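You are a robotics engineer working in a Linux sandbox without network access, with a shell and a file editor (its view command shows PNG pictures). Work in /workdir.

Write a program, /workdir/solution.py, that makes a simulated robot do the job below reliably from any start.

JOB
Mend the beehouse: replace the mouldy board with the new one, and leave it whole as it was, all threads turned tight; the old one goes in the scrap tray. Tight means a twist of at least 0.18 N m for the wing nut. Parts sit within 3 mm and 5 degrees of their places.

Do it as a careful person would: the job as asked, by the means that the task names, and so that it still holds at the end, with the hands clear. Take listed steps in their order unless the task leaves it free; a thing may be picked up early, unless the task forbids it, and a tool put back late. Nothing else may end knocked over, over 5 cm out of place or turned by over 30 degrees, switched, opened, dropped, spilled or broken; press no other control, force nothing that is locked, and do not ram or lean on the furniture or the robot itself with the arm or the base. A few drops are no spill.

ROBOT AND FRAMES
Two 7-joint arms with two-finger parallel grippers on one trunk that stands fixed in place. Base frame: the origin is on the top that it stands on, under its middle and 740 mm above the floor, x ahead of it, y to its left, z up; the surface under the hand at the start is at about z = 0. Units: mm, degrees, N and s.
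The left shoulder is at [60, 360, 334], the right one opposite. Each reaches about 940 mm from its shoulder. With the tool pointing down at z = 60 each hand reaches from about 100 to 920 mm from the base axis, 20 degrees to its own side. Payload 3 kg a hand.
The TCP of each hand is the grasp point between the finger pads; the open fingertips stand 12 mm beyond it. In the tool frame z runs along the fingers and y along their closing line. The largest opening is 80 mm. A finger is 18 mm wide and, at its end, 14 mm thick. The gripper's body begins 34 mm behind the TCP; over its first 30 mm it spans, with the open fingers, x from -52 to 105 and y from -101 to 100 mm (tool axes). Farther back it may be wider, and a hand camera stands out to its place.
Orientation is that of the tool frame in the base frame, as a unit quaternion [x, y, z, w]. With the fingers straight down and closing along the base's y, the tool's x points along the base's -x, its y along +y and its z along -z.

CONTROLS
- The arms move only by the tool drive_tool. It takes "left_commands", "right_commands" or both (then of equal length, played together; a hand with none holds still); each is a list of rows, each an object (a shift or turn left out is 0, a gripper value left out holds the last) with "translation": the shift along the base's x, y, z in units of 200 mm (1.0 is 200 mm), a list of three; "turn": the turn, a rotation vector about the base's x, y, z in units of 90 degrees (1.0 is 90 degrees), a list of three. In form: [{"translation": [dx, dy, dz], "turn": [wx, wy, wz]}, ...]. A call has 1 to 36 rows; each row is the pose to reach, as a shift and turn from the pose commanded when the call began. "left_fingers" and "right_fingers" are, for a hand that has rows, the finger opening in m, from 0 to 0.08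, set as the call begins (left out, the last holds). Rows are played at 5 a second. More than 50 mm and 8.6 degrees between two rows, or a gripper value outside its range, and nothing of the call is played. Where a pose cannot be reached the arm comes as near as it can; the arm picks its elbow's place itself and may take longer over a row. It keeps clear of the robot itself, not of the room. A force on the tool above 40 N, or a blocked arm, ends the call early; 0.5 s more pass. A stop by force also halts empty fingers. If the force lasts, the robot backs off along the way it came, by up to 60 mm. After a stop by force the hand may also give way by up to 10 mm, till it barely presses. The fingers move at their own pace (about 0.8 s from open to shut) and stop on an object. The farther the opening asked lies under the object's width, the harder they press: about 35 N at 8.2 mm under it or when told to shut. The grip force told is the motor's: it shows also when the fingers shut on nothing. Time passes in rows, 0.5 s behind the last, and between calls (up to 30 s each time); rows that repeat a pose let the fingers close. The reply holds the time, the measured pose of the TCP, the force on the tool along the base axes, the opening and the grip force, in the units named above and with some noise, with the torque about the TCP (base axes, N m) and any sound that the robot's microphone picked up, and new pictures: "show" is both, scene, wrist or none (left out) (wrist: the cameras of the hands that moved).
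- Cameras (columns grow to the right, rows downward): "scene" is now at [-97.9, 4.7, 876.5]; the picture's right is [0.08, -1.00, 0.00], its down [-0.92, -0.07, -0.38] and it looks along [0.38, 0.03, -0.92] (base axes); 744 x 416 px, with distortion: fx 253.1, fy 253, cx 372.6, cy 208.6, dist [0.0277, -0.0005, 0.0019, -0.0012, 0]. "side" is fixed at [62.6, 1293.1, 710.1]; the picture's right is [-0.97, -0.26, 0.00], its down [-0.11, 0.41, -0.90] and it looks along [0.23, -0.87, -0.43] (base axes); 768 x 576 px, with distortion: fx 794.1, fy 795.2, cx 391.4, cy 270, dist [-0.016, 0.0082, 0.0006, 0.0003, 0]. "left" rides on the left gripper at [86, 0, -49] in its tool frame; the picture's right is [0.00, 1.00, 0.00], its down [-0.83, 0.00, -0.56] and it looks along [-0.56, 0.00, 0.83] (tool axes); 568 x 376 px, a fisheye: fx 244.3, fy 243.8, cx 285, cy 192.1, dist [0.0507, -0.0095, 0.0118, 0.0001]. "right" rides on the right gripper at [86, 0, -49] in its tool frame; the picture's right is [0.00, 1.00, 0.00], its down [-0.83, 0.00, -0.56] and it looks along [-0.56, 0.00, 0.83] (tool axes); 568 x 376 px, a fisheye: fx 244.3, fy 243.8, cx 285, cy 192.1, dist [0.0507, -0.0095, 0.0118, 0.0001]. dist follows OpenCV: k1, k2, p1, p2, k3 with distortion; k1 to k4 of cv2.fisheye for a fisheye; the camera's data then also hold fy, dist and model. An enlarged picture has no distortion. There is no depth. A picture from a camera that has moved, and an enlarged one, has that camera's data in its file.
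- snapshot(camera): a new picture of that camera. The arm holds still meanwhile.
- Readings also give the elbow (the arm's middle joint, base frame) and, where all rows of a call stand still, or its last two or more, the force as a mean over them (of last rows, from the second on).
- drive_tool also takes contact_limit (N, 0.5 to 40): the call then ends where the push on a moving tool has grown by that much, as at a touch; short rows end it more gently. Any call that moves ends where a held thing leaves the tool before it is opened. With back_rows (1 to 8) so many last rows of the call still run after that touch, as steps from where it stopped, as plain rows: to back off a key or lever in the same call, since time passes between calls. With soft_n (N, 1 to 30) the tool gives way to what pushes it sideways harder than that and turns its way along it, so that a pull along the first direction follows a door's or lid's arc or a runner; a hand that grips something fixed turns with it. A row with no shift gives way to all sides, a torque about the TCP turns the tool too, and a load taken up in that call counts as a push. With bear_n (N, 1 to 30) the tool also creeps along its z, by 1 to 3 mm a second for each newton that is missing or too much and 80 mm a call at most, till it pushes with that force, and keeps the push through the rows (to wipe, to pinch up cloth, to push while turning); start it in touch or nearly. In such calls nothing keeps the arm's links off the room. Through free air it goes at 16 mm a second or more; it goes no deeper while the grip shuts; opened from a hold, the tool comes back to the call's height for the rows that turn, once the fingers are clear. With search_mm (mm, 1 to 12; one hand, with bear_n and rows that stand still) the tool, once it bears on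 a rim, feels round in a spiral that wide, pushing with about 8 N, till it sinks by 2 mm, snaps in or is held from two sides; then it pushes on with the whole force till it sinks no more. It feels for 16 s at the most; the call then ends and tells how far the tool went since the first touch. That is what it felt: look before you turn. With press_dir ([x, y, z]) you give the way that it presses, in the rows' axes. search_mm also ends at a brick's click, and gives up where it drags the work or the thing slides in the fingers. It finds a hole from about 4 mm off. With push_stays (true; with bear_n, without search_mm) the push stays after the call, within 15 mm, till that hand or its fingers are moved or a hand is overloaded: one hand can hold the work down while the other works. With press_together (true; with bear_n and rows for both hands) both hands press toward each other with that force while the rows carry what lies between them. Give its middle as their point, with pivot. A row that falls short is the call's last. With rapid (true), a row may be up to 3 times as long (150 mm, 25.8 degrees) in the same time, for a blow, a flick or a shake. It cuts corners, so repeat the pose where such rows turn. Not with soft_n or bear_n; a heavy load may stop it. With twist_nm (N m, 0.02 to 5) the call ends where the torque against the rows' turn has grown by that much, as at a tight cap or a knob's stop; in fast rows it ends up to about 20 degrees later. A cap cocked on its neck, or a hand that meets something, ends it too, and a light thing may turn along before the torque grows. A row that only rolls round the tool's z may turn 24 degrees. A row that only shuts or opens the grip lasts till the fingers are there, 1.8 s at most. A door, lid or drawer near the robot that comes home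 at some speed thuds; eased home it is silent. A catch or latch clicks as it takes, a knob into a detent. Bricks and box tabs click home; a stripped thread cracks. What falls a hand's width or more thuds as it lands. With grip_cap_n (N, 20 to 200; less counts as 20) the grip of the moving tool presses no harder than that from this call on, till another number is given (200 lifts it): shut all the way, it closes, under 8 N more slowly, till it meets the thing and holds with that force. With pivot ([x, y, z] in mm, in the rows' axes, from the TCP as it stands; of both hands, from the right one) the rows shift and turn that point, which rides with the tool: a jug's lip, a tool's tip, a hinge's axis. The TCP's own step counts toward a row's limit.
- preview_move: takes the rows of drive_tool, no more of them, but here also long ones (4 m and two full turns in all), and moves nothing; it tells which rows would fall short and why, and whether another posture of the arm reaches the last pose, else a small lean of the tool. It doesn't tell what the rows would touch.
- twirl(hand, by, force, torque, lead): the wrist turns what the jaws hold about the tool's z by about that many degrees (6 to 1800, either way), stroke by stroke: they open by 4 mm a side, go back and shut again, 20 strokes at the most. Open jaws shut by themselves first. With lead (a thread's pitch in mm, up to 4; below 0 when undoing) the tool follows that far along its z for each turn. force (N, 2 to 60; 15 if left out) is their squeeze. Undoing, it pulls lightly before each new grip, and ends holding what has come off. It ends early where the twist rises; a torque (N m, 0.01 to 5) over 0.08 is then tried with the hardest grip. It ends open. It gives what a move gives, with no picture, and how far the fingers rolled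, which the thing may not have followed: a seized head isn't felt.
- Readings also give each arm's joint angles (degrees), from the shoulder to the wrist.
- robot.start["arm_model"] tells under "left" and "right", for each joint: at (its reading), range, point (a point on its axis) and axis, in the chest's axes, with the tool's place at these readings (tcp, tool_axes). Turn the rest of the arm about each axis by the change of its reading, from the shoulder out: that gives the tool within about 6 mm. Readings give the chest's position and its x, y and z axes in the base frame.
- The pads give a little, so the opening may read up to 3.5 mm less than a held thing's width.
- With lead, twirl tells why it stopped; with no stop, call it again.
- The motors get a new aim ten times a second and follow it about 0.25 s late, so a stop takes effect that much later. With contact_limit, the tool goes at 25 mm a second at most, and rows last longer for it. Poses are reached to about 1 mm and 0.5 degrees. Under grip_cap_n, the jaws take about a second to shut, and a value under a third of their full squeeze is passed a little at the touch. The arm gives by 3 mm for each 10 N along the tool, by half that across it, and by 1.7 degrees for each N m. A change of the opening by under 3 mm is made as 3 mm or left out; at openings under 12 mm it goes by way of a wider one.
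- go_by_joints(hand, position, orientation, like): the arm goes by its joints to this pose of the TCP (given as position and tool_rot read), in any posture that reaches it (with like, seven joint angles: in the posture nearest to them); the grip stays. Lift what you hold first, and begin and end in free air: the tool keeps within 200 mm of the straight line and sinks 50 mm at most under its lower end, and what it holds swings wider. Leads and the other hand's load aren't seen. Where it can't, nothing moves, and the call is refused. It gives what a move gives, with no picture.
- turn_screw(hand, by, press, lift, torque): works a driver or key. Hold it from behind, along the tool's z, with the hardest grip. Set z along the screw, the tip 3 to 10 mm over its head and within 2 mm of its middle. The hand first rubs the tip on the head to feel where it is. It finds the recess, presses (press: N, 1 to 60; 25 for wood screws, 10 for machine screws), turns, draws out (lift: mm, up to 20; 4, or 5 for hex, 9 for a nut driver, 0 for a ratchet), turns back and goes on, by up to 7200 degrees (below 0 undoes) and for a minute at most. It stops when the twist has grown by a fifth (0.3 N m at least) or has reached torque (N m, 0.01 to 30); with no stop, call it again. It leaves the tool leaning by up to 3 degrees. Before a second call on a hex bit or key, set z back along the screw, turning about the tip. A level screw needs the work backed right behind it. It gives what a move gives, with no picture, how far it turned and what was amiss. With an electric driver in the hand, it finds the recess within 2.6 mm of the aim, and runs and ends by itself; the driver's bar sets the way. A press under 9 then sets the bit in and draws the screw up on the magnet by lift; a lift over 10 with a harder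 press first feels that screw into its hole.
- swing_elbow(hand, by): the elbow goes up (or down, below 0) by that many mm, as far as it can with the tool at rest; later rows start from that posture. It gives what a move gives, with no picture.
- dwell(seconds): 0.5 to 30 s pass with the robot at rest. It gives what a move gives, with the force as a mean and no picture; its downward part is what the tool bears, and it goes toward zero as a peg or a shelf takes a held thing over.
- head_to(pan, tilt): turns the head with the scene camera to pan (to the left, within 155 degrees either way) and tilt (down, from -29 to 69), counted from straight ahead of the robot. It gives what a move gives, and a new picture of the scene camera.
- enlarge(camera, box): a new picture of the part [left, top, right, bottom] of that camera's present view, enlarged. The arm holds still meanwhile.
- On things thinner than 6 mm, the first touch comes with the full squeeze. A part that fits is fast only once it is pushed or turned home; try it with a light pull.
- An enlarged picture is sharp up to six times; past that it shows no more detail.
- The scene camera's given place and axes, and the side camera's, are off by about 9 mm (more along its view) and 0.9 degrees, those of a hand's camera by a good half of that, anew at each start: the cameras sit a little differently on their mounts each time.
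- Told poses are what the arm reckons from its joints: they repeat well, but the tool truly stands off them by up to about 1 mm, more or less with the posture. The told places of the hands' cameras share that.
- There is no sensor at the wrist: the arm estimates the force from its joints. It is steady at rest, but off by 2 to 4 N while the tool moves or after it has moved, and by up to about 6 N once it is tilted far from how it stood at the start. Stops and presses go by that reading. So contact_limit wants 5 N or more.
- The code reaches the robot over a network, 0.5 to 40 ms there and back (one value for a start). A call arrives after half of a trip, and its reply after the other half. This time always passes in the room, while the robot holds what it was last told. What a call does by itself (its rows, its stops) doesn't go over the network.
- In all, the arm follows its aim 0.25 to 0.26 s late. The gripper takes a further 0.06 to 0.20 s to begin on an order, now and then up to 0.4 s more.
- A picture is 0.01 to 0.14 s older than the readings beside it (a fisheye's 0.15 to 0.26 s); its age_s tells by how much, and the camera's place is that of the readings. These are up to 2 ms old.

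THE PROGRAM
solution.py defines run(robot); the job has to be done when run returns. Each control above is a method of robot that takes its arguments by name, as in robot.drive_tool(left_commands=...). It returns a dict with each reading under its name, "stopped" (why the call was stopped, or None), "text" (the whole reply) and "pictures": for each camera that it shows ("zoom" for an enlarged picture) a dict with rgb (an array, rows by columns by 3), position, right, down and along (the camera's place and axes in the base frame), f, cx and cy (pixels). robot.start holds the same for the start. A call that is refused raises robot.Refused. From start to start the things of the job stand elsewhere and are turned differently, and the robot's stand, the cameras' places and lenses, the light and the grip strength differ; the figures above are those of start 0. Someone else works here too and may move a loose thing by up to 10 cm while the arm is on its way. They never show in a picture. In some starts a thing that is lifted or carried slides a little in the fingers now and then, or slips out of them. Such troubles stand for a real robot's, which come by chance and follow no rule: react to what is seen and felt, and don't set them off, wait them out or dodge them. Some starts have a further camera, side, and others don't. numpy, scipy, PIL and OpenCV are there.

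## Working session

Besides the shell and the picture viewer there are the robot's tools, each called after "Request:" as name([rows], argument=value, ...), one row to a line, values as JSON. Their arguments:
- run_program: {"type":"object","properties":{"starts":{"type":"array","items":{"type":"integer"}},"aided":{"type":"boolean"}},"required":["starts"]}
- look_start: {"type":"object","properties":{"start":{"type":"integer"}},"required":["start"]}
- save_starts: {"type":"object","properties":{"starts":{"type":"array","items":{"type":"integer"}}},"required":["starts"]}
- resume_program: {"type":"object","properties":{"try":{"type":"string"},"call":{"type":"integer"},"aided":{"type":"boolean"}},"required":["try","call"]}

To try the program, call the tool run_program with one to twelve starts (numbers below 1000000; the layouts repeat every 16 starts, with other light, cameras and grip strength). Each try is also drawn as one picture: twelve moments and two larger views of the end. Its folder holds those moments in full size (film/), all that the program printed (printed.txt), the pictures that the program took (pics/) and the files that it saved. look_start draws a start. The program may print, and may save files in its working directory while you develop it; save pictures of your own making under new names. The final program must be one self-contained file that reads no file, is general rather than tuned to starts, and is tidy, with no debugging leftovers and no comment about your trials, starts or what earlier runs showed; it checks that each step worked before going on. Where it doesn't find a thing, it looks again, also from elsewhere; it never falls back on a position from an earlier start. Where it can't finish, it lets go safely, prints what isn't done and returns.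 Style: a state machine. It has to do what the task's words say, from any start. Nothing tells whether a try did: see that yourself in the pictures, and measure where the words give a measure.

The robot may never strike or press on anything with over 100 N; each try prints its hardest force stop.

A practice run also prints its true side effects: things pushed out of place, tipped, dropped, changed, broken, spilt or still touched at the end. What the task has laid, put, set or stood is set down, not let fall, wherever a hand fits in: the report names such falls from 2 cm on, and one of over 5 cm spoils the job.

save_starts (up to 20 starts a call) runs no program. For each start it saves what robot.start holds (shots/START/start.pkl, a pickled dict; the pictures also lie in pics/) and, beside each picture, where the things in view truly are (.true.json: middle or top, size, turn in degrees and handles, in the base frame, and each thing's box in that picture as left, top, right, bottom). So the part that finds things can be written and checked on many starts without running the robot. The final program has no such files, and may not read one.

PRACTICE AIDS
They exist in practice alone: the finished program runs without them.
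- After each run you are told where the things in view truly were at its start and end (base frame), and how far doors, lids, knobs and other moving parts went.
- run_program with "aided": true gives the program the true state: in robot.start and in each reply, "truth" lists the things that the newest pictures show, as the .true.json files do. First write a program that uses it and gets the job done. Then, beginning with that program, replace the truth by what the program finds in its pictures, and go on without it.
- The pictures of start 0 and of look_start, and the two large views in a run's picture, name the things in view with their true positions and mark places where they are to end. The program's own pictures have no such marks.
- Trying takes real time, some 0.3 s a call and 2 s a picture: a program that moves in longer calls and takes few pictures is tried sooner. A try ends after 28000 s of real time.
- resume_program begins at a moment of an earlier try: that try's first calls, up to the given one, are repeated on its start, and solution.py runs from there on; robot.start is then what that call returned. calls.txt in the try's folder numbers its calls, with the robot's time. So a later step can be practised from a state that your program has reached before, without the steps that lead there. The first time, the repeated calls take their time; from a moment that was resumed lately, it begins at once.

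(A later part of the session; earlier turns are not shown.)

```bash
cd /workdir && cat core.py && cat exp1.py && cat off.py && cat t10.py && cat mont.py
```

```text
from vis import *
import pickle, time
np.set_printoptions(precision=2,suppress=True,linewidth=200)
LOG=open('log.txt','w',buffering=1)
def log(*a): print(*a,file=LOG)
DOWN=frame(turn=(0,180,0))
def wrap(a,period=360): return (a+period/2)%period-period/2
def heading(T): return np.degrees(np.arctan2(-T[0,1],T[1,1]))
def hand(x,y,z,yaw,lean=0): return flat(x,y,z,yaw)@DOWN@frame(turn=(0,lean,0))
def shifted(T,x=0,y=0,z=0): return frame((x,y,z))@T
def rotvec(M): return Rotation.from_matrix(M[:3,:3]).as_rotvec(degrees=True)
KEYS=('t:','left_','right_','chest','head')
class Arm:
    def __init__(s,robot,side):
        s.robot=robot; s.side=side; s.sign=1 if side=='left' else -1
        s.shoulder=np.array([60,360*s.sign]); s.read(robot.start); s.aim=s.pose.copy(); s.data=[]; s.truth={}
    def read(s,o):
        g=lambda k:np.array(o[f'{s.side}_{k}'],float)
        s.pose=frame(g('position'),Rotation.from_quat(g('tool_rot')).as_rotvec(degrees=True))
        s.gap=float(g('finger_gap')); s.force=g('contact_force'); s.torque=g('torque'); s.q=g('joint angles'); s.stopped=o['stopped']; s.o=o
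    def wound(s,T):
        d=T[:2,3]-s.shoulder; b=np.degrees(np.arctan2(d[1],d[0]))-45*s.sign
        return b+wrap(heading(T)-b)
    def path(s,A,B,pace,turn):
        yaw=s.wound(B)-s.wound(A); rest=rotvec(inv(A)@frame(turn=(0,0,-yaw))@B); d=B[:3,3]-A[:3,3]
        roll=np.linalg.norm(d)<2 and np.linalg.norm(rest)<.3 and A[2,2]<-.9999
        n=int(max(1,np.ceil(np.linalg.norm(d)/pace),np.ceil(np.hypot(yaw,np.linalg.norm(rest))/turn)))
        out=[]
        for t in np.arange(1,n+1)/n:
            T=frame(turn=(0,0,yaw*t))@A@frame(turn=rest*t); T[:3,3]=A[:3,3]+t*d; out.append(T)
        return out
    def move(s,*poses,pace=45,turn=8,wait=0,settle=0,gap=None,tag='',**kw):
        rows=[s.aim]*wait; last=s.aim
        for P in poses: rows+=s.path(last,P,pace,turn); last=P
        return s.play(rows+[last]*settle,gap,tag,**kw)
    def play(s,rows,gap=None,tag='',**kw):
        if gap is not None: kw[s.side+'_fingers']=gap/1000
        for k in range(0,len(rows),36):
            part=rows[k:k+36]
            cmd=[{'translation':list((T[:3,3]-s.aim[:3,3])/200),'turn':list(rotvec(T@inv(s.aim))/90)} for T in part]
            o=s.robot.drive_tool(**{s.side+'_commands':cmd},**kw); s.read(o)
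            s.aim=s.pose.copy() if s.stopped else part[-1]
            f=lambda v,n=1:' '.join(f'{x:.{n}f}' for x in v)
            log(f"{tag} {o['t']} {s.side[0]} [{f(s.pose[:3,3])}] {heading(s.pose):.1f} e[{f(s.pose[:3,3]-part[-1][:3,3])}] F[{f(s.force,0)}] Tz {s.torque[2]:.2f} g {s.gap} j7 {s.q[6]:.0f} el[{f(o[s.side+'_elbow'],0)}]",(s.stopped or '')[:110],' / '.join(l for l in o['text'].split('\n') if not l.startswith(KEYS+('stop',)) and 'joints allow' not in l))
            if s.stopped: return False
        return True
    def shot(s,tag,box=None):
        o=s.robot.snapshot(camera=s.side) if box is None else s.robot.enlarge(camera=s.side,box=box)
        p=list(o['pictures'].values())[0]
        s.data.append(dict(tag=tag,side=s.side,pic=p,p=s.pose[:3,3].copy(),pose=s.pose.copy(),gap=s.gap,truth=o.get('truth')))
        for t in o.get('truth') or []:
            s.truth[t['name']]=t
        log('   SHOT',tag,[(t['name'],t.get('centre',t.get('top')),t['yaw'],t.get('tilt')) for t in o.get('truth') or [] if t['name'].split()[0] not in('blue','white','leaflet')])
        return o
import sys; sys.path.insert(0,'/workdir')
from core import *
def rectdist(p,c,yaw,hx,hy):
    q=np.abs(carry(inv(flat(c[0],c[1],0,yaw)),np.c_[p,0*p[:,0]])[:,:2])-[hx,hy]
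    return np.linalg.norm(np.maximum(q,0),axis=1)
def run(robot):
    L=Arm(robot,'left'); A=Arm(robot,'right')
    try: go(robot,L,A)
    finally:
        pickle.dump(L.data+A.data,open('data.pkl','wb')); print('\n'*40)
def go(robot,L,A):
    tr={t['name']:t for t in robot.start['truth']}; tr['scrap tray'].setdefault('top',tr['scrap tray'].get('centre'))
    c=np.array(tr['nest roof']['centre'][:2])
    obs=[(c,0,120,110),(tr['scrap tray']['top'],tr['scrap tray']['yaw'],60,105),(tr['leaflet']['centre'],tr['leaflet']['yaw'],210+15,97+15)]
    def spot(hx,hy):
        best=None
        g=np.stack(np.meshgrid(np.linspace(-hx,hx,9),np.linspace(-hy,hy,9)),-1).reshape(-1,2)
        for x in range(180,660,10):
            for y in range(-450,100,10):
                p=np.array([x,y])
                if not 320<np.hypot(x-60,y+360)<700: continue
                if min(rectdist(p+g,*o).min() for o in obs)<12: continue
                d=np.linalg.norm(p-c)
                if best is None or d<best[0]: best=(d,p)
        obs.append((best[1],0,hx,min(hy,48))); log('spot',best); return best[1]
    spots={'roof':spot(88,50),'orange':spot(75,58),'green':spot(75,58),0:spot(22,45),1:spot(22,45)}
    L.move(hand(300,700,400,0))
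    A.move(hand(330,-200,330,0,20),settle=2); A.shot('fingers',[90,230,480,376])
    A.move(hand(260,0,400,0),settle=2); A.shot('survey')
    def carry_to(T,z,**kw):
        a=A.aim.copy(); a[2,3]=max(z,a[2,3]); b=T.copy(); b[2,3]=max(z,T[2,3])
        return A.move(a,b,T,**kw)
    def touch(T,tag,lim=6):
        A.move(shifted(T,z=3),pace=4,settle=1,tag=tag)
    for k,dx in enumerate((-45,45)):
        x,y=c[0]+dx,c[1]
        carry_to(hand(x,y,200,0),220,gap=50,settle=3); A.shot('nut')
        z=163
        A.move(hand(x,y,z,0),pace=15,settle=2)
        for n in range(18):
            A.play([A.aim]*4+A.path(A.aim,hand(x,y,z+.5,180),45,23)+([hand(x,y,z+3,180)]*2 if n>8 else []),gap=0,tag=f'undo{n}')
            z+=.5
            if n>8 and A.pose[2,3]>z+1.9: break
            A.play([hand(x,y,z,180)]*3+A.path(hand(x,y,z,180),hand(x,y,z,0),45,23),gap=46,tag='back')
        A.move(hand(x,y,200,180),pace=10,settle=2); A.shot('nutheld')
        s=spots[k]
        carry_to(hand(*s,22,180),200); touch(hand(*s,11,180),'set nut'); A.move(shifted(A.aim,z=40),wait=3,gap=50,settle=3); A.shot('nutdown')
    def pick(T,z,tag,gap=80):
        carry_to(shifted(T,z=45),z,gap=gap,settle=3); A.shot('pre '+tag)
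        A.move(T,pace=12,settle=1); A.move(wait=6,gap=0,tag='grip'); A.shot('grip '+tag)
    def put(T,z,tag):
        carry_to(shifted(T,z=8),z); touch(shifted(T,z=-4),'set '+tag); A.move(shifted(A.aim,z=45),wait=4,gap=80,settle=3); A.shot('down '+tag)
    def up(tag):
        T=A.aim.copy(); T[2,3]=190; A.move(T,pace=8,settle=2,tag='lift'); A.shot('held '+tag)
    pick(hand(*c,150,0),220,'roof'); A.move(hand(*c,205,0),pace=8,settle=2,tag='lift'); A.shot('held roof'); put(hand(*spots['roof'],32,0),205,'roof')
    for name,z in(('orange',116),('green',100)):
        carry_to(hand(c[0]-12.7,c[1]-50,200,0),200,settle=3); A.shot('house')
        pick(hand(c[0]-12.7,c[1],z,0),200,name); up(name); put(hand(spots[name][0]-12.7,spots[name][1],14,0),190,name)
    carry_to(hand(c[0]-12.7,c[1]-50,200,0),200,settle=3); A.shot('house')
    pick(hand(c[0]-12.7,c[1],84,0),200,'mouldy'); up('mouldy')
    t=tr['scrap tray']; yaw=wrap(t['yaw']+90,180); T=flat(*t['top'][:2],0,yaw)@hand(-12.7,0,18,0)
    carry_to(shifted(T,z=100),190,settle=3); A.shot('overtray')
    carry_to(shifted(T,z=8),0); touch(shifted(T,z=-4),'set tray'); A.move(shifted(A.aim,z=60),wait=4,gap=70,settle=3); A.shot('down tray')
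    def thread(z,tag,off=-12.7,hi=184):
        carry_to(hand(c[0]+off,c[1]-70,hi,0),hi+6,settle=3); A.shot('beside '+tag)
        A.move(hand(c[0]+off,c[1],hi,0),settle=3); A.shot('over '+tag)
        A.move(hand(c[0]+off,c[1],z-4,0),pace=5,contact_limit=8,tag='thread '+tag)
        A.move(shifted(A.aim,z=200-z),wait=4,gap=80,settle=3,pace=15); A.shot('on '+tag)
    t=tr['new board']; T=flat(*t['centre'][:2],0,t['yaw']+90)@hand(-12.7,0,14,0)
    pick(T,230,'new'); up('new'); thread(84,'new')
    for name,z in(('green',100),('orange',116)):
        pick(hand(spots[name][0]-12.7,spots[name][1],14,0),200,name); up(name); thread(z,name)
    pick(hand(*spots['roof'],32,0),200,'roof'); thread(150,'roof',0,202)
    for k,dx in enumerate((-45,45)):
        x,y=c[0]+dx,c[1]
        pick(hand(*spots[k],15,180),220,'nut',50)
        carry_to(hand(x,y,182,180),200,settle=3); A.shot('over nut')
        A.move(hand(x,y,164,180),pace=1.5,contact_limit=5,tag='nut on')
        z=A.pose[2,3]-1
        for n in range(18):
            ok=A.play([A.aim]*4+A.path(A.aim,hand(x,y,z-.5,0),45,23 if n<10 else 8),gap=0,tag=f'do{n}',twist_nm=.22)
            z-=.5
            if not ok: break
            A.play([hand(x,y,z,0)]*3+A.path(hand(x,y,z,0),hand(x,y,z,180),45,23),gap=46,tag='back')
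        A.move(wait=5,tag='hold')
        A.move(shifted(A.aim,z=40),wait=3,gap=50,settle=3); A.shot('nut done')
import glob,pickle,sys,time
for f in sorted(glob.glob('/workdir/src/[a-d]_*.py')): exec(compile(open(f).read(),f,'exec'))
from mont import mont
np.set_printoptions(precision=2,suppress=True,linewidth=190)
def load(run):
    D=pickle.load(open(f'/workdir/runs/{run}/data.pkl','rb'))
    return D[1] if isinstance(D,tuple) else D
def mk(d,mount=CAMERA): return View(d['pic'],d['p'],d['gap'],mount)
def draw(v,E,scale=1,im=None,col=(255,255,0),camera=None):
    if im is None: im=cv2.resize(v.picture['rgb'][...,::-1].copy(),None,fx=scale,fy=scale,interpolation=cv2.INTER_CUBIC)
    for u in v.pixels(E[:,:3],camera):
        if np.abs(u).max()<3000: cv2.circle(im,(int(((u[0]+.5)*scale-.5)*16),int(((u[1]+.5)*scale-.5)*16)),12,col,-1,cv2.LINE_AA,4)
    return im
def ortho(v,pose,hx,hy,res=.25,tick=10):
    g=grid(steps(hy,res)[::-1],steps(hx,res))[:,::-1]; n=len(steps(hy,res))
    uv=v.pixels(carry(pose,np.c_[g,0*g[:,0]])).reshape(n,-1,2).astype(np.float32)
    im=cv2.remap(v.picture['rgb'][...,::-1].copy(),uv,None,cv2.INTER_CUBIC)
    im=(255*(im/255)**.7).astype(np.uint8)
    for x in np.arange(-(hx//tick)*tick,hx,tick):
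        for y in np.arange(-(hy//tick)*tick,hy,tick):
            cv2.drawMarker(im,(round((x+hx)/res),round((hy-y)/res)),(255,255,0) if x and y else (0,0,255),cv2.MARKER_CROSS,3)
    return im
from off import *
M=pickle.load(open('mounts.pkl','rb'))
SH={'new':(BOARD,[YELLOW]),'orange':(BOARD,[(.39,-.42,0)]),'green':(BOARD,[(-.68,-.41,0)]),'nest':(ROOF,[TERRACOTTA]),'scrap':(TRAY,[BLACK]),'leaflet':(LEAFLET,[WHITE]),'wing':(NUT,[BRASS]),
 'mouldy':(BOARD,[YELLOW,BLACK]),'slate':(FOOT,[]),'red':(BOARD,[]),'white':(BOARD,[]),'blue':(BOARD,[])}
def things(d):
    out=[]
    for t in d['truth']:
        n=t['name'].split()[0]; sh,col=SH[n]; c=np.array(t.get('centre',t.get('top')))
        z=0 if n in('scrap','slate','leaflet') else t['foot_top_z'][0]
        T=Thing(n,sh,*col); T.set(flat(c[0],c[1],z,t['yaw']+(0 if n=='wing' else 90))); out.append(T)
    return out
if __name__=='__main__':
  ims=[]
  for run in sorted(glob.glob('runs/008_*')+glob.glob('runs/010_start1')):
    run=run[5:]; s=int(run.split('start')[1])
    for d in load(run):
        if d['tag']!='survey' or 'model' not in d['pic']: continue
        v=mk(d,M[s,'right']); bench=bench_colour(v); im=None; L=0
        for T in things(d):
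            if T.name not in('nest','scrap','leaflet','new'): continue
            t=time.time(); m=likeness(v,bench,T.colours); step=12 if T.name=='leaflet' else 6
            P,sc=seek(v,m,T.shape,grid(steps(330,step)+390,steps(650,step),[T.pose[2,3]]),own_blocks(v),steps(45,3) if T.name=='leaflet' else None)
            L=L+m[...,None]*{'nest':(0,0,255),'scrap':(255,0,0),'leaflet':(255,255,255),'new':(0,255,255)}[T.name]
            if P is None: print(run,T.name,'none'); continue
            tr=T.pose; T.set(P); t1=time.time()-t
            c,sh=align(v,T.edges(v.eye),P,30 if T.name=='leaflet' else 9,6,own_blocks(v)+T.blocks()); T.set(c@P)
            e=lambda P:np.r_[P[:2,3]-tr[:2,3],wrap(heading(P)-heading(tr),180)]
            print(run,T.name,round(sc,2),e(P),e(T.pose),round(sh,2),round(t1,1),round(time.time()-t-t1,1))
            im=draw(v,T.edges(v.eye),1,im)
        ims+=[im,np.clip(L,0,255).astype(np.uint8)]
  mont(ims[:12],'v/a.png',4,.85)
import cv2,sys,numpy as np
def mont(files,out,cols=3,scale=1.0,labels=None):
    ims=[cv2.imread(f) if isinstance(f,str) else f for f in files]
    ims=[cv2.resize(i,None,fx=scale,fy=scale,interpolation=cv2.INTER_AREA if scale<1 else cv2.INTER_CUBIC) for i in ims]
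    h=max(i.shape[0] for i in ims);w=max(i.shape[1] for i in ims)
    rows=(len(ims)+cols-1)//cols
    M=np.zeros((rows*h,cols*w,3),np.uint8)
    for k,i in enumerate(ims):
        i=i.copy()
        lab=labels[k] if labels else (files[k][-30:] if isinstance(files[k],str) else str(k))
        cv2.putText(i,lab,(3,12),cv2.FONT_HERSHEY_SIMPLEX,0.4,(0,255,255),1)
        M[k//cols*h:k//cols*h+i.shape[0],k%cols*w:k%cols*w+i.shape[1]]=i
    cv2.imwrite(out,M)
if __name__=='__main__':
    mont(sys.argv[4:],sys.argv[1],int(sys.argv[2]),float(sys.argv[3]))
```

View /workdir/start0/pics/000_side.png

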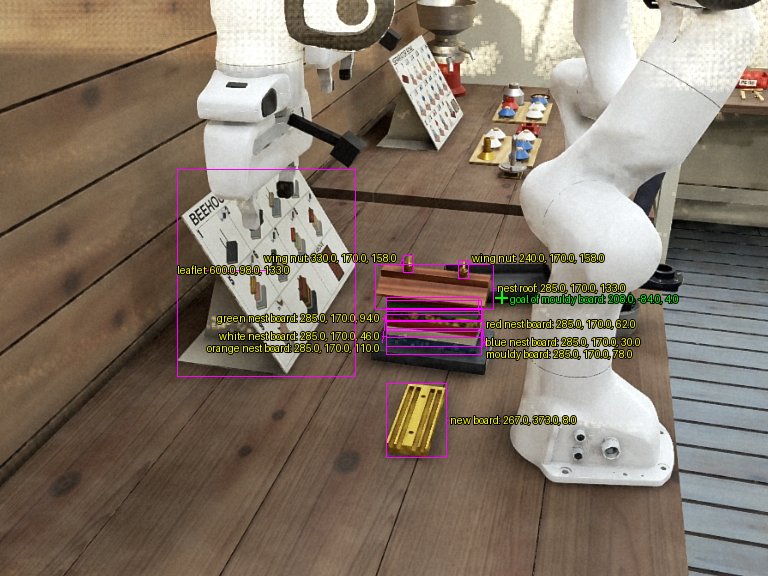

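```bash
cd /workdir && ls runs runs/010_start11 shots | head -120; cat runs/010_start11/log.txt | cut -c1-260 | grep -v -E "^(undo|back|do)[0-9]* " | head -150
```

```text
runs:
002_start0
003_start0
004_start0
005_start0
006_start12
006_start2
006_start6
006_start7
007_start0
008_start11
008_start13
008_start14
008_start4
008_start5
008_start9
009_start1
009_start13
009_start2
009_start5
010_start1
010_start11
010_start13
010_start5
011_start11
012_start11

runs/010_start11:
calls.txt
data.pkl
film
film.png
log.txt
pics
printed.txt
solution.py

shots:
0
1
10
11
12
13
14
15
2
3
4
5
6
7
8
9
spot (np.float64(180.06943105369106), array([280,  40]))
spot (np.float64(377.25985739275256), array([500, -90]))
spot (np.float64(490.02550954006466), array([ 520, -210]))
spot (np.float64(211.00947846009194), array([410,  50]))
spot (np.float64(292.1044333795706), array([250, -70]))
 8.3 l [300.6 699.8 400.1] -0.0 e[0.6 -0.2 0.1] F[1 0 1] Tz 0.02 g 79.9 j7 -48 el[-13 339 652]  
 10.8 r [329.9 -200.4 330.0] -0.0 e[-0.1 -0.4 0.0] F[0 -0 1] Tz -0.18 g 79.9 j7 23 el[-19 -399 649]  
   SHOT fingers [('red nest board', [285.0, 220.0, 62.0], -90.0, 0), ('new board', [357.0, 373.0, 8.0], -75.0, 0), ('green nest board', [285.0, 220.0, 94.0], -90.0, 0), ('orange nest board', [285.0, 220.0, 110.0], -90.0, 0), ('nest roof', [285.0, 220.0, 133.0]
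 12.8 r [259.7 0.3 399.7] -0.0 e[-0.3 0.3 -0.3] F[-1 -0 -2] Tz -0.08 g 79.9 j7 51 el[-27 -383 648]  
   SHOT survey [('red nest board', [285.0, 220.0, 62.0], -90.0, 0), ('new board', [357.0, 373.0, 8.0], -75.0, 0), ('green nest board', [285.0, 220.0, 94.0], -90.0, 0), ('orange nest board', [285.0, 220.0, 110.0], -90.0, 0), ('nest roof', [285.0, 220.0, 133.0],
 16.2 r [240.4 220.1 200.1] -0.1 e[0.4 0.1 0.1] F[0 -0 1] Tz 0.05 g 50.0 j7 83 el[168 -204 600]  
   SHOT nut [('red nest board', [285.0, 220.0, 62.0], -90.0, 0), ('new board', [357.0, 373.0, 8.0], -75.0, 0), ('green nest board', [285.0, 220.0, 94.0], -90.0, 0), ('orange nest board', [285.0, 220.0, 110.0], -90.0, 0), ('nest roof', [285.0, 220.0, 133.0], -9
 17.8 r [239.5 220.1 163.3] -0.1 e[-0.5 0.1 0.3] F[-0 0 -0] Tz -0.16 g 50.0 j7 85 el[178 -191 587]  
 108.8 r [240.4 219.6 199.7] 179.9 e[0.4 -0.4 -0.3] F[1 0 -1] Tz -0.04 g 34.6 j7 -82 el[247 -227 566]  
   SHOT nutheld [('red nest board', [285.0, 219.0, 62.0], -89.0, 0), ('new board', [357.0, 373.0, 8.0], -75.0, 0), ('green nest board', [285.0, 219.0, 94.0], -89.0, 0), ('orange nest board', [285.0, 219.0, 110.0], -89.0, 0), ('nest roof', [285.0, 219.0, 133.0]
 111.7 r [410.0 49.2 22.3] -180.0 e[0.0 -0.8 0.3] F[-0 0 0] Tz -0.09 g 34.6 j7 -93 el[324 -295 515]  
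set nut 112.8 r [409.8 49.6 16.2] -180.0 e[-0.2 -0.4 2.2] F[-1 -2 6] Tz -0.02 g 34.6 j7 -92 el[326 -293 511]  
 115.3 r [409.8 49.9 53.6] 179.9 e[-0.2 -0.1 -0.4] F[-1 0 -0] Tz -0.13 g 50.6 j7 -95 el[311 -304 535]  
   SHOT nutdown [('red nest board', [285.0, 219.0, 62.0], -89.0, 0), ('new board', [357.0, 373.0, 8.0], -75.0, 0), ('green nest board', [285.0, 219.0, 94.0], -89.0, 0), ('orange nest board', [285.0, 219.0, 110.0], -89.0, 0), ('nest roof', [285.0, 219.0, 133.0]
 122.1 r [330.4 220.0 199.8] 0.1 e[0.4 0.0 -0.2] F[0 0 -1] Tz -0.11 g 50.6 j7 77 el[208 -203 579]  
   SHOT nut [('red nest board', [285.0, 219.0, 62.0], -89.0, 0), ('new board', [357.0, 373.0, 8.0], -75.0, 0), ('green nest board', [285.0, 219.0, 94.0], -89.0, 0), ('orange nest board', [285.0, 219.0, 110.0], -89.0, 0), ('nest roof', [285.0, 219.0, 133.0], -8
 123.7 r [329.8 219.5 163.1] 0.1 e[-0.2 -0.5 0.1] F[0 -1 -0] Tz 0.00 g 50.6 j7 79 el[217 -193 566]  
 201.0 r [330.0 219.8 199.8] 179.9 e[0.0 -0.2 -0.2] F[-0 -0 -0] Tz -0.01 g 34.7 j7 -88 el[286 -236 535]  
   SHOT nutheld [('red nest board', [285.0, 219.0, 62.0], -90.0, 0), ('new board', [357.0, 373.0, 8.0], -75.0, 0), ('green nest board', [285.0, 219.0, 94.0], -90.0, 0), ('orange nest board', [285.0, 219.0, 110.0], -90.0, 0), ('nest roof', [285.0, 220.0, 133.0]
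 204.0 r [250.2 -69.9 22.0] -180.0 e[0.2 0.1 0.0] F[0 -1 -0] Tz -0.13 g 34.7 j7 -65 el[290 -352 566]  
set nut 205.2 r [250.4 -70.4 14.9] 179.9 e[0.4 -0.4 0.9] F[-1 -1 4] Tz -0.10 g 34.7 j7 -64 el[296 -350 560]  
 207.9 r [250.4 -70.4 53.5] -180.0 e[0.4 -0.4 -0.5] F[0 -1 -1] Tz -0.06 g 49.7 j7 -73 el[256 -360 595]  
   SHOT nutdown [('red nest board', [285.0, 219.0, 62.0], -90.0, 0), ('new board', [357.0, 373.0, 8.0], -75.0, 0), ('green nest board', [285.0, 219.0, 94.0], -90.0, 0), ('orange nest board', [285.0, 219.0, 110.0], -90.0, 0), ('nest roof', [285.0, 220.0, 133.0]
 215.2 r [284.7 219.9 195.1] 0.3 e[-0.3 -0.1 0.1] F[-1 0 0] Tz 0.01 g 79.7 j7 84 el[211 -210 582]  
   SHOT pre roof [('red nest board', [285.0, 219.0, 62.0], -90.0, 0), ('new board', [357.0, 373.0, 8.0], -75.0, 0), ('green nest board', [285.0, 219.0, 94.0], -90.0, 0), ('orange nest board', [285.0, 219.0, 110.0], -90.0, 0), ('nest roof', [285.0, 220.0, 133.0
 216.7 r [284.4 219.8 149.8] 0.3 e[-0.6 -0.2 -0.2] F[1 0 -0] Tz -0.01 g 79.7 j7 87 el[227 -198 563]  
grip 219.1 r [285.1 219.7 149.8] -0.2 e[0.1 -0.3 -0.2] F[1 -0 -1] Tz -0.04 g 23.4 j7 88 el[227 -198 563]  
   SHOT grip roof [('red nest board', [285.0, 219.0, 62.0], -90.0, 0), ('new board', [357.0, 373.0, 8.0], -75.0, 0), ('green nest board', [285.0, 219.0, 94.0], -90.0, 0), ('orange nest board', [285.0, 219.0, 110.0], -90.0, 0), ('nest roof', [285.0, 219.0, 133.
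lift 221.5 r [284.5 219.8 205.1] -0.2 e[-0.5 -0.2 0.1] F[0 -2 -2] Tz -0.18 g 23.4 j7 84 el[209 -214 585]  
   SHOT held roof [('red nest board', [285.0, 219.0, 62.0], -90.0, 0), ('new board', [357.0, 373.0, 8.0], -75.0, 0), ('green nest board', [285.0, 219.0, 94.0], -90.0, 0), ('orange nest board', [285.0, 219.0, 110.0], -90.0, 0), ('nest roof', [285.0, 219.0, 188.
 224.1 r [279.6 39.8 40.0] -0.2 e[-0.4 -0.2 0.0] F[0 0 -1] Tz -0.11 g 23.4 j7 91 el[229 -240 586]  
set roof 225.4 r [280.3 39.9 32.0] -0.2 e[0.3 -0.1 1.0] F[0 1 -0] Tz -0.07 g 23.4 j7 92 el[234 -235 581]  
 228.1 r [280.1 40.2 76.2] -0.2 e[0.1 0.2 0.2] F[-1 -0 -1] Tz -0.09 g 79.9 j7 84 el[207 -259 608]  
   SHOT down roof [('red nest board', [285.0, 219.0, 62.0], -90.0, 0), ('new board', [357.0, 373.0, 8.0], -75.0, 0), ('green nest board', [285.0, 219.0, 94.0], -90.0, 0), ('orange nest board', [285.0, 219.0, 110.0], -90.0, 0), ('nest roof', [280.0, 39.0, 15.0]
 230.7 r [272.3 169.7 200.0] -0.2 e[0.0 -0.3 0.0] F[1 0 0] Tz -0.12 g 79.9 j7 84 el[195 -247 609]  
   SHOT house [('red nest board', [285.0, 219.0, 62.0], -90.0, 0), ('new board', [357.0, 373.0, 8.0], -75.0, 0), ('green nest board', [285.0, 219.0, 94.0], -90.0, 0), ('orange nest board', [285.0, 219.0, 110.0], -90.0, 0), ('nest roof', [280.0, 39.0, 15.0], -9
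 232.7 r [272.6 219.9 161.0] -0.2 e[0.3 -0.1 0.0] F[0 0 0] Tz -0.03 g 79.9 j7 90 el[229 -204 566]  
   SHOT pre orange [('red nest board', [285.0, 219.0, 62.0], -90.0, 0), ('new board', [357.0, 373.0, 8.0], -75.0, 0), ('green nest board', [285.0, 219.0, 94.0], -90.0, 0), ('orange nest board', [285.0, 219.0, 110.0], -90.0, 0), ('nest roof', [280.0, 39.0, 15.0
 234.3 r [272.5 219.8 115.9] -0.2 e[0.2 -0.2 -0.1] F[0 0 -0] Tz -0.13 g 79.9 j7 92 el[240 -189 546]  
grip 236.4 r [272.6 219.7 115.9] -0.2 e[0.3 -0.3 -0.1] F[0 0 -0] Tz -0.12 g 57.2 j7 92 el[240 -189 546]  
   SHOT grip orange [('red nest board', [285.0, 219.0, 62.0], -90.0, 0), ('new board', [357.0, 373.0, 8.0], -75.0, 0), ('green nest board', [285.0, 219.0, 94.0], -90.0, 0), ('orange nest board', [285.0, 220.0, 110.0], -90.0, 0), ('nest roof', [280.0, 39.0, 15.
lift 239.4 r [272.5 219.7 189.9] -0.2 e[0.2 -0.3 -0.1] F[1 1 -1] Tz -0.12 g 57.2 j7 88 el[221 -213 578]  
   SHOT held orange [('red nest board', [285.0, 219.0, 62.0], -90.0, 0), ('new board', [357.0, 373.0, 8.0], -75.0, 0), ('green nest board', [285.0, 219.0, 94.0], -90.0, 0), ('orange nest board', [285.0, 219.0, 184.0], -90.0, 0), ('nest roof', [280.0, 39.0, 15.
 243.0 r [487.5 -90.7 21.9] -0.2 e[0.2 -0.7 -0.1] F[-0 -0 -1] Tz -0.07 g 57.2 j7 61 el[296 -325 557]  
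set orange 244.3 r [487.3 -90.3 13.6] -0.2 e[0.0 -0.3 0.6] F[-0 0 -1] Tz -0.12 g 57.2 j7 62 el[301 -322 551]  
 246.8 r [487.2 -90.7 58.1] -0.2 e[-0.1 -0.7 0.1] F[0 0 1] Tz -0.06 g 79.9 j7 57 el[274 -332 579]  
   SHOT down orange [('red nest board', [285.0, 219.0, 62.0], -90.0, 0), ('new board', [357.0, 373.0, 8.0], -75.0, 0), ('green nest board', [285.0, 219.0, 94.0], -90.0, 0), ('orange nest board', [500.0, -91.0, 8.0], -90.0, 0), ('nest roof', [280.0, 39.0, 15.0]
 250.7 r [272.6 170.1 199.8] -0.2 e[0.3 0.1 -0.2] F[0 -0 -1] Tz -0.01 g 79.9 j7 85 el[201 -249 607]  
   SHOT house [('red nest board', [285.0, 219.0, 62.0], -90.0, 0), ('new board', [357.0, 373.0, 8.0], -75.0, 0), ('green nest board', [285.0, 219.0, 94.0], -90.0, 0), ('orange nest board', [500.0, -91.0, 8.0], -90.0, 0), ('nest roof', [280.0, 39.0, 15.0], -90.
 252.8 r [272.5 220.1 145.1] -0.2 e[0.2 0.1 0.1] F[-0 1 -2] Tz -0.09 g 79.9 j7 92 el[238 -201 557]  
   SHOT pre green [('red nest board', [285.0, 219.0, 62.0], -90.0, 0), ('new board', [357.0, 373.0, 8.0], -75.0, 0), ('green nest board', [285.0, 219.0, 94.0], -90.0, 0), ('orange nest board', [500.0, -91.0, 8.0], -90.0, 0), ('nest roof', [280.0, 39.0, 15.0], 
 254.4 r [272.3 220.1 99.9] -0.2 e[0.0 0.1 -0.1] F[-1 -0 -0] Tz 0.01 g 79.9 j7 94 el[248 -185 536]  
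grip 256.6 r [272.5 220.0 100.0] -0.2 e[0.2 0.0 0.0] F[-1 -0 -0] Tz 0.02 g 57.2 j7 94 el[248 -185 536]  
   SHOT grip green [('red nest board', [285.0, 220.0, 62.0], -90.0, 0), ('new board', [357.0, 373.0, 8.0], -75.0, 0), ('green nest board', [285.0, 220.0, 94.0], -90.0, 0), ('orange nest board', [500.0, -91.0, 8.0], -90.0, 0), ('nest roof', [280.0, 39.0, 15.0],
lift 259.9 r [272.6 219.8 190.0] -0.2 e[0.3 -0.2 0.0] F[-1 -1 -0] Tz -0.06 g 57.2 j7 89 el[225 -215 576]  
   SHOT held green [('red nest board', [285.0, 220.0, 62.0], -90.0, 0), ('new board', [357.0, 373.0, 8.0], -75.0, 0), ('green nest board', [285.0, 220.0, 184.0], -90.0, 0), ('orange nest board', [500.0, -91.0, 8.0], -90.0, 0), ('nest roof', [280.0, 39.0, 15.0]
 263.7 r [507.5 -211.0 22.5] -0.2 e[0.2 -1.0 0.5] F[1 -0 -0] Tz -0.02 g 57.2 j7 47 el[283 -374 572]  
set green 265.1 r [507.8 -209.7 13.8] -0.2 e[0.5 0.3 0.8] F[1 -1 3] Tz -0.02 g 57.2 j7 48 el[289 -372 566]  
 267.4 r [506.7 -210.0 58.0] -0.2 e[-0.6 0.0 0.0] F[1 -0 0] Tz -0.19 g 79.9 j7 42 el[257 -376 594]  
   SHOT down green [('red nest board', [285.0, 220.0, 62.0], -90.0, 0), ('new board', [357.0, 373.0, 8.0], -75.0, 0), ('green nest board', [520.0, -210.0, 8.0], -90.0, 0), ('orange nest board', [500.0, -91.0, 8.0], -90.0, 0), ('nest roof', [280.0, 39.0, 15.0],
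 271.6 r [272.0 169.6 199.4] -0.2 e[-0.3 -0.4 -0.6] F[1 -1 0] Tz -0.11 g 79.9 j7 87 el[212 -254 603]  
   SHOT house [('red nest board', [285.0, 220.0, 62.0], -90.0, 0), ('new board', [357.0, 373.0, 8.0], -75.0, 0), ('green nest board', [520.0, -210.0, 8.0], -90.0, 0), ('orange nest board', [500.0, -91.0, 8.0], -90.0, 0), ('nest roof', [280.0, 39.0, 15.0], -90.
 273.8 r [272.6 219.7 129.0] -0.2 e[0.3 -0.3 0.0] F[0 0 0] Tz -0.13 g 79.9 j7 94 el[250 -199 546]  
   SHOT pre mouldy [('red nest board', [285.0, 220.0, 62.0], -90.0, 0), ('new board', [357.0, 373.0, 8.0], -75.0, 0), ('green nest board', [520.0, -210.0, 8.0], -90.0, 0), ('orange nest board', [500.0, -91.0, 8.0], -90.0, 0), ('nest roof', [280.0, 39.0, 15.0],
 275.4 r [272.3 219.9 83.8] -0.2 e[0.0 -0.1 -0.2] F[1 0 -1] Tz -0.08 g 79.9 j7 96 el[258 -183 524]  
grip 277.3 r [272.2 219.8 83.6] -0.2 e[-0.1 -0.2 -0.4] F[0 0 -0] Tz -0.07 g 57.2 j7 96 el[258 -183 524]  
   SHOT grip mouldy [('red nest board', [285.0, 219.0, 62.0], -90.0, 0), ('new board', [357.0, 373.0, 8.0], -75.0, 0), ('green nest board', [520.0, -210.0, 8.0], -90.0, 0), ('orange nest board', [500.0, -91.0, 8.0], -90.0, 0), ('nest roof', [280.0, 39.0, 15.0]
lift 281.1 r [272.3 219.4 190.2] -0.2 e[0.0 -0.6 0.2] F[0 -0 -2] Tz -0.10 g 57.2 j7 90 el[231 -217 573]  
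   SHOT held mouldy [('red nest board', [285.0, 219.0, 62.0], -90.0, 0), ('new board', [357.0, 373.0, 8.0], -75.0, 0), ('green nest board', [520.0, -210.0, 8.0], -90.0, 0), ('orange nest board', [500.0, -91.0, 8.0], -90.0, 0), ('nest roof', [280.0, 39.0, 15.0]
 285.2 r [297.2 -185.5 117.9] 22.8 e[-0.1 -0.5 -0.1] F[0 1 -1] Tz -0.17 g 57.2 j7 -8 el[20 -306 654]  
   SHOT overtray [('red nest board', [285.0, 219.0, 62.0], -90.0, 0), ('new board', [357.0, 373.0, 8.0], -75.0, 0), ('green nest board', [520.0, -210.0, 8.0], -90.0, 0), ('orange nest board', [500.0, -91.0, 8.0], -90.0, 0), ('nest roof', [280.0, 39.0, 15.0], -
 287.5 r [297.5 -185.6 25.8] 23.2 e[0.2 -0.6 -0.2] F[-0 0 -2] Tz -0.08 g 57.2 j7 68 el[222 -321 615]  
set tray 289.6 r [297.3 -185.1 17.9] 23.2 e[-0.0 -0.1 0.9] F[-0 0 -1] Tz -0.11 g 57.2 j7 75 el[233 -315 607]  
 294.6 r [297.6 -184.7 76.0] 23.2 e[0.3 0.3 -1.0] F[0 -2 -1] Tz -0.07 g 70.4 j7 15 el[120 -317 652]  
   SHOT down tray [('red nest board', [285.0, 219.0, 62.0], -90.0, 0), ('new board', [357.0, 373.0, 8.0], -75.0, 0), ('green nest board', [520.0, -210.0, 8.0], -90.0, 0), ('orange nest board', [500.0, -91.0, 8.0], -90.0, 0), ('nest roof', [280.0, 39.0, 15.0], 
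 301.1 r [344.7 369.7 58.5] 15.2 e[-0.0 -0.0 -0.5] F[-0 -0 -1] Tz -0.04 g 79.9 j7 48 el[155 -51 384]  
   SHOT pre new [('red nest board', [285.0, 219.0, 62.0], -90.0, 0), ('new board', [357.0, 373.0, 8.0], -75.0, 0), ('green nest board', [520.0, -210.0, 8.0], -90.0, 0), ('orange nest board', [500.0, -91.0, 8.0], -90.0, 0), ('nest roof', [280.0, 39.0, 15.0], -9
 303.5 r [344.4 369.9 13.7] 15.2 e[-0.3 0.2 -0.3] F[0 -1 -0] Tz -0.03 g 79.9 j7 48 el[159 -49 350]  
grip 305.6 r [344.4 369.8 13.8] 14.9 e[-0.3 0.1 -0.2] F[0 -0 -0] Tz 0.02 g 57.2 j7 48 el[159 -49 350]  
   SHOT grip new [('red nest board', [285.0, 219.0, 62.0], -90.0, 0), ('new board', [357.0, 373.0, 8.0], -75.0, 0), ('green nest board', [520.0, -210.0, 8.0], -90.0, 0), ('orange nest board', [500.0, -91.0, 8.0], -90.0, 0), ('nest roof', [280.0, 39.0, 15.0], -
lift 311.0 r [344.9 369.5 190.1] 14.9 e[0.2 -0.2 0.1] F[-1 0 -2] Tz -0.08 g 57.2 j7 49 el[152 -67 445]  
   SHOT held new [('red nest board', [285.0, 219.0, 62.0], -90.0, 0), ('new board', [358.0, 373.0, 184.0], -75.0, 0), ('green nest board', [520.0, -210.0, 8.0], -90.0, 0), ('orange nest board', [500.0, -91.0, 8.0], -90.0, 0), ('nest roof', [280.0, 39.0, 15.0],
 314.2 r [272.6 149.8 183.8] -0.2 e[0.3 -0.2 -0.2] F[-0 -1 -0] Tz -0.16 g 57.2 j7 64 el[101 -216 624]  
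   SHOT beside new [('red nest board', [285.0, 219.0, 62.0], -90.0, 0), ('new board', [286.0, 149.0, 178.0], -90.0, 0), ('green nest board', [520.0, -210.0, 8.0], -90.0, 0), ('orange nest board', [500.0, -91.0, 8.0], -90.0, 0), ('nest roof', [280.0, 39.0, 15.0
 315.8 r [272.2 219.9 184.0] -0.2 e[-0.1 -0.1 0.0] F[1 0 -0] Tz -0.13 g 57.2 j7 66 el[106 -170 595]  
   SHOT over new [('red nest board', [285.0, 219.0, 62.0], -90.0, 0), ('new board', [286.0, 220.0, 178.0], -90.0, 0), ('green nest board', [520.0, -210.0, 8.0], -90.0, 0), ('orange nest board', [500.0, -91.0, 8.0], -90.0, 0), ('nest roof', [280.0, 39.0, 15.0],
thread new 320.8 r [272.0 219.7 83.9] -0.1 e[-0.3 -0.3 3.9] F[0 -1 0] Tz -0.10 g 57.2 j7 63 el[113 -125 554] stopped in row 21 (right hand): the force on the tool changed by as much as was asked; the commanded pose now  
 324.7 r [272.5 219.8 199.6] -0.1 e[0.5 0.1 -0.3] F[2 0 -0] Tz -0.13 g 79.9 j7 66 el[104 -176 600]  
   SHOT on new [('red nest board', [285.0, 219.0, 62.0], -90.0, 0), ('new board', [285.0, 220.0, 78.0], -90.0, 0), ('green nest board', [520.0, -210.0, 8.0], -90.0, 0), ('orange nest board', [500.0, -91.0, 8.0], -90.0, 0), ('nest roof', [280.0, 39.0, 15.0], -9
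 329.1 r [507.3 -210.3 58.3] -0.0 e[0.0 -0.3 -0.7] F[-0 -1 -1] Tz -0.07 g 79.9 j7 -1 el[212 -240 597]  
   SHOT pre green [('red nest board', [285.0, 219.0, 62.0], -90.0, 0), ('new board', [285.0, 220.0, 78.0], -90.0, 0), ('green nest board', [520.0, -210.0, 8.0], -90.0, 0), ('orange nest board', [500.0, -91.0, 8.0], -90.0, 0), ('nest roof', [280.0, 39.0, 15.0],
 330.7 r [507.8 -209.7 13.9] -0.0 e[0.5 0.3 -0.1] F[-0 0 -1] Tz -0.11 g 79.9 j7 -6 el[242 -226 570]  
grip 332.9 r [507.7 -209.8 13.8] -0.0 e[0.4 0.2 -0.2] F[-0 0 0] Tz -0.05 g 57.2 j7 -6 el[242 -226 570]  
   SHOT grip green [('red nest board', [285.0, 219.0, 62.0], -90.0, 0), ('new board', [285.0, 220.0, 78.0], -90.0, 0), ('green nest board', [520.0, -210.0, 8.0], -90.0, 0), ('orange nest board', [500.0, -91.0, 8.0], -90.0, 0), ('nest roof', [280.0, 39.0, 15.0]
lift 338.2 r [507.3 -209.5 190.0] 0.1 e[0.0 0.5 0.0] F[0 1 -2] Tz -0.15 g 57.2 j7 19 el[139 -333 650]  
   SHOT held green [('red nest board', [285.0, 219.0, 62.0], -90.0, 0), ('new board', [285.0, 220.0, 78.0], -90.0, 0), ('green nest board', [520.0, -210.0, 184.0], -90.0, 0), ('orange nest board', [500.0, -91.0, 8.0], -90.0, 0), ('nest roof', [280.0, 39.0, 15.
 341.8 r [272.4 150.0 183.5] 0.1 e[0.1 0.0 -0.5] F[1 0 -2] Tz -0.01 g 57.2 j7 64 el[100 -215 624]  
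   SHOT beside green [('red nest board', [285.0, 219.0, 62.0], -90.0, 0), ('new board', [285.0, 220.0, 78.0], -90.0, 0), ('green nest board', [285.0, 150.0, 178.0], -90.0, 0), ('orange nest board', [500.0, -91.0, 8.0], -90.0, 0), ('nest roof', [280.0, 39.0, 15
 343.4 r [272.5 220.3 184.0] -0.0 e[0.2 0.3 0.0] F[0 1 -2] Tz -0.08 g 57.2 j7 65 el[104 -168 595]  
   SHOT over green [('red nest board', [285.0, 219.0, 62.0], -90.0, 0), ('new board', [285.0, 220.0, 78.0], -90.0, 0), ('green nest board', [285.0, 220.0, 178.0], -90.0, 0), ('orange nest board', [500.0, -91.0, 8.0], -90.0, 0), ('nest roof', [280.0, 39.0, 15.0
thread green 347.8 r [272.7 219.9 99.7] 0.1 e[0.4 -0.1 3.7] F[1 -0 -1] Tz 0.00 g 57.2 j7 63 el[109 -131 561] stopped in row 18 (right hand): the force on the tool changed by as much as was asked; the commanded pose now  
 351.6 r [272.9 220.4 199.8] 0.1 e[0.2 0.5 0.1] F[1 -0 -1] Tz -0.03 g 79.9 j7 65 el[103 -175 600]  
   SHOT on green [('red nest board', [285.0, 219.0, 62.0], -90.0, 0), ('new board', [285.0, 220.0, 78.0], -90.0, 0), ('green nest board', [286.0, 220.0, 94.0], -90.0, 0), ('orange nest board', [500.0, -91.0, 8.0], -90.0, 0), ('nest roof', [280.0, 39.0, 15.0], 
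 355.6 r [486.7 -90.0 58.8] 0.1 e[-0.6 0.0 -0.2] F[-0 -0 -0] Tz -0.08 g 79.9 j7 17 el[198 -208 588]  
   SHOT pre orange [('red nest board', [285.0, 219.0, 62.0], -90.0, 0), ('new board', [285.0, 220.0, 78.0], -90.0, 0), ('green nest board', [286.0, 220.0, 94.0], -90.0, 0), ('orange nest board', [500.0, -91.0, 8.0], -90.0, 0), ('nest roof', [280.0, 39.0, 15.0]
 357.2 r [487.4 -89.9 13.4] -0.0 e[0.1 0.1 -0.6] F[0 1 -1] Tz 0.00 g 79.9 j7 14 el[222 -190 561]  
grip 359.3 r [487.4 -89.9 13.4] -0.0 e[0.1 0.1 -0.6] F[0 1 -1] Tz -0.01 g 57.2 j7 14 el[222 -190 561]  
   SHOT grip orange [('red nest board', [285.0, 219.0, 62.0], -90.0, 0), ('new board', [285.0, 220.0, 78.0], -90.0, 0), ('green nest board', [286.0, 220.0, 94.0], -90.0, 0), ('orange nest board', [500.0, -90.0, 8.0], -90.0, 0), ('nest roof', [280.0, 39.0, 15.0
lift 364.7 r [487.1 -90.0 189.9] -0.0 e[-0.2 0.0 -0.1] F[0 1 -0] Tz -0.16 g 57.2 j7 29 el[144 -287 641]  
   SHOT held orange [('red nest board', [285.0, 219.0, 62.0], -90.0, 0), ('new board', [285.0, 220.0, 78.0], -90.0, 0), ('green nest board', [286.0, 220.0, 94.0], -90.0, 0), ('orange nest board', [500.0, -90.0, 184.0], -90.0, 0), ('nest roof', [280.0, 39.0, 15
 367.9 r [272.3 150.3 183.7] 0.1 e[0.0 0.3 -0.3] F[-0 -0 -2] Tz -0.09 g 57.2 j7 64 el[99 -215 624]  
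   SHOT beside orange [('red nest board', [285.0, 219.0, 62.0], -90.0, 0), ('new board', [285.0, 220.0, 78.0], -90.0, 0), ('green nest board', [286.0, 220.0, 94.0], -90.0, 0), ('orange nest board', [285.0, 150.0, 178.0], -90.0, 0), ('nest roof', [280.0, 39.0, 
 369.5 r [272.0 220.2 183.6] 0.1 e[-0.3 0.2 -0.4] F[0 0 -1] Tz -0.12 g 57.2 j7 65 el[103 -168 595]  
   SHOT over orange [('red nest board', [285.0, 219.0, 62.0], -90.0, 0), ('new board', [285.0, 220.0, 78.0], -90.0, 0), ('green nest board', [286.0, 220.0, 94.0], -90.0, 0), ('orange nest board', [285.0, 220.0, 178.0], -90.0, 0), ('nest roof', [280.0, 39.0, 15
thread orange 373.3 r [272.3 220.1 115.5] 0.1 e[0.0 0.1 3.5] F[-0 -2 1] Tz 0.07 g 57.2 j7 64 el[110 -139 569] stopped in row 15 (right hand): the force on the tool changed by as much as was asked; the commanded pose now  
 376.9 r [272.4 220.3 199.5] 0.1 e[0.1 0.2 0.0] F[-0 -1 0] Tz -0.17 g 79.9 j7 66 el[104 -175 600]  
   SHOT on orange [('red nest board', [285.0, 219.0, 62.0], -90.0, 0), ('new board', [285.0, 220.0, 78.0], -90.0, 0), ('green nest board', [286.0, 220.0, 94.0], -90.0, 0), ('orange nest board', [285.0, 220.0, 110.0], -90.0, 0), ('nest roof', [280.0, 39.0, 15.0
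 379.9 r [280.0 40.0 76.9] 0.1 e[0.0 0.0 -0.1] F[-2 -0 -0] Tz -0.05 g 79.9 j7 53 el[114 -206 617]  
   SHOT pre roof [('red nest board', [285.0, 219.0, 62.0], -90.0, 0), ('new board', [285.0, 220.0, 78.0], -90.0, 0), ('green nest board', [286.0, 220.0, 94.0], -90.0, 0), ('orange nest board', [285.0, 220.0, 110.0], -90.0, 0), ('nest roof', [280.0, 39.0, 15.0]
 381.4 r [280.0 40.0 31.8] 0.1 e[0.0 0.0 -0.2] F[-0 -1 0] Tz -0.03 g 79.9 j7 49 el[128 -171 592]  
grip 383.8 r [280.0 39.9 31.8] 0.1 e[0.0 -0.1 -0.2] F[-0 -0 0] Tz -0.07 g 23.4 j7 50 el[128 -171 592]  
   SHOT grip roof [('red nest board', [285.0, 219.0, 62.0], -90.0, 0), ('new board', [285.0, 220.0, 78.0], -90.0, 0), ('green nest board', [286.0, 220.0, 94.0], -90.0, 0), ('orange nest board', [285.0, 220.0, 110.0], -90.0, 0), ('nest roof', [280.0, 40.0, 15.0
 386.6 r [284.9 150.8 201.7] 0.1 e[-0.1 0.8 -0.3] F[-1 0 -1] Tz 0.00 g 23.4 j7 63 el[105 -223 627]  
   SHOT beside roof [('red nest board', [285.0, 219.0, 62.0], -90.0, 0), ('new board', [285.0, 220.0, 78.0], -90.0, 0), ('green nest board', [286.0, 220.0, 94.0], -90.0, 0), ('orange nest board', [285.0, 220.0, 110.0], -90.0, 0), ('nest roof', [285.0, 150.0, 1
 388.1 r [285.1 220.3 201.2] 0.1 e[0.1 0.3 -0.8] F[0 -0 -1] Tz -0.17 g 23.4 j7 64 el[106 -173 598]  
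   SHOT over roof [('red nest board', [285.0, 219.0, 62.0], -90.0, 0), ('new board', [285.0, 220.0, 78.0], -90.0, 0), ('green nest board', [286.0, 220.0, 94.0], -90.0, 0), ('orange nest board', [285.0, 220.0, 110.0], -90.0, 0), ('nest roof', [286.0, 220.0, 185
thread roof 391.4 r [284.7 220.3 149.7] 0.1 e[-0.3 0.3 3.7] F[0 -1 2] Tz -0.07 g 23.4 j7 63 el[111 -152 580] stopped in row 12 (right hand): the force on the tool changed by as much as was asked; the commanded pose now  
 394.6 r [285.1 220.7 199.8] -0.2 e[0.4 0.4 0.1] F[-0 1 -0] Tz -0.08 g 79.9 j7 65 el[107 -172 597]  
   SHOT on roof [('red nest board', [285.0, 219.0, 62.0], -90.0, 0), ('new board', [285.0, 220.0, 78.0], -90.0, 0), ('green nest board', [286.0, 220.0, 94.0], -90.0, 0), ('orange nest board', [285.0, 220.0, 110.0], -90.0, 0), ('nest roof', [285.0, 220.0, 133.0
 401.4 r [410.4 50.2 59.8] 179.8 e[0.4 0.2 -0.2] F[0 0 -2] Tz -0.14 g 50.0 j7 -132 el[195 -193 580]  
   SHOT pre nut [('red nest board', [285.0, 219.0, 62.0], -90.0, 0), ('new board', [285.0, 220.0, 78.0], -90.0, 0), ('green nest board', [286.0, 220.0, 94.0], -90.0, 0), ('orange nest board', [285.0, 220.0, 110.0], -90.0, 0), ('nest roof', [285.0, 220.0, 133.0
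 402.9 r [410.2 50.1 14.7] 179.8 e[0.2 0.1 -0.3] F[0 0 1] Tz -0.13 g 50.0 j7 -133 el[210 -171 554]  
grip 405.1 r [410.2 50.1 14.6] 179.8 e[0.2 0.1 -0.4] F[0 0 1] Tz -0.13 g 34.6 j7 -133 el[210 -171 554]  
   SHOT grip nut [('red nest board', [285.0, 219.0, 62.0], -90.0, 0), ('new board', [285.0, 220.0, 78.0], -90.0, 0), ('green nest board', [286.0, 220.0, 94.0], -90.0, 0), ('orange nest board', [285.0, 220.0, 110.0], -90.0, 0), ('nest roof', [285.0, 220.0, 133.
 408.7 r [240.7 220.2 182.1] 179.8 e[0.7 0.2 0.1] F[1 -0 -0] Tz -0.13 g 34.6 j7 -105 el[125 -182 600]  
   SHOT over nut [('red nest board', [285.0, 219.0, 62.0], -90.0, 0), ('new board', [285.0, 220.0, 78.0], -90.0, 0), ('green nest board', [286.0, 220.0, 94.0], -90.0, 0), ('orange nest board', [285.0, 220.0, 110.0], -90.0, 0), ('nest roof', [285.0, 220.0, 133.
nut on 410.8 r [240.0 220.1 173.6] 179.8 e[0.0 0.1 9.6] F[0 -0 1] Tz -0.15 g 34.6 j7 -105 el[126 -179 598] stopped in row 8 (right hand): the force on the tool changed by as much as was asked; the commanded pose now l 
hold 482.5 r [240.2 219.9 167.5] 134.4 e[0.0 0.0 0.0] F[1 -1 -1] Tz -0.12 g 34.6 j7 -59 el[131 -178 596]  
 484.8 r [239.4 219.7 207.4] 134.4 e[-0.8 -0.2 -0.1] F[0 0 -1] Tz -0.16 g 49.5 j7 -59 el[125 -195 608]  
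   SHOT nut done [('red nest board', [285.0, 220.0, 62.0], -90.0, 0), ('new board', [285.0, 220.0, 78.0], -90.0, 0), ('green nest board', [286.0, 220.0, 94.0], -90.0, 0), ('orange nest board', [285.0, 220.0, 110.0], -90.0, 0), ('nest roof', [285.0, 220.0, 133.
 488.4 r [249.2 -70.2 59.8] -179.9 e[-0.8 -0.2 -0.2] F[-1 0 0] Tz -0.13 g 49.5 j7 -124 el[127 -255 636]  
   SHOT pre nut [('red nest board', [285.0, 220.0, 62.0], -90.0, 0), ('new board', [285.0, 220.0, 78.0], -90.0, 0), ('green nest board', [286.0, 220.0, 94.0], -90.0, 0), ('orange nest board', [285.0, 220.0, 110.0], -90.0, 0), ('nest roof', [285.0, 220.0, 133.0
 490.0 r [249.8 -70.1 14.7] -179.9 e[-0.2 -0.1 -0.3] F[0 0 -0] Tz -0.14 g 49.5 j7 -124 el[159 -209 607]  
grip 492.0 r [249.8 -70.2 14.7] -179.9 e[-0.2 -0.2 -0.3] F[-0 1 -1] Tz -0.15 g 34.7 j7 -124 el[159 -209 606]  
   SHOT grip nut [('red nest board', [285.0, 220.0, 62.0], -90.0, 0), ('new board', [285.0, 220.0, 78.0], -90.0, 0), ('green nest board', [286.0, 220.0, 94.0], -90.0, 0), ('orange nest board', [285.0, 220.0, 110.0], -90.0, 0), ('nest roof', [285.0, 220.0, 133.
```

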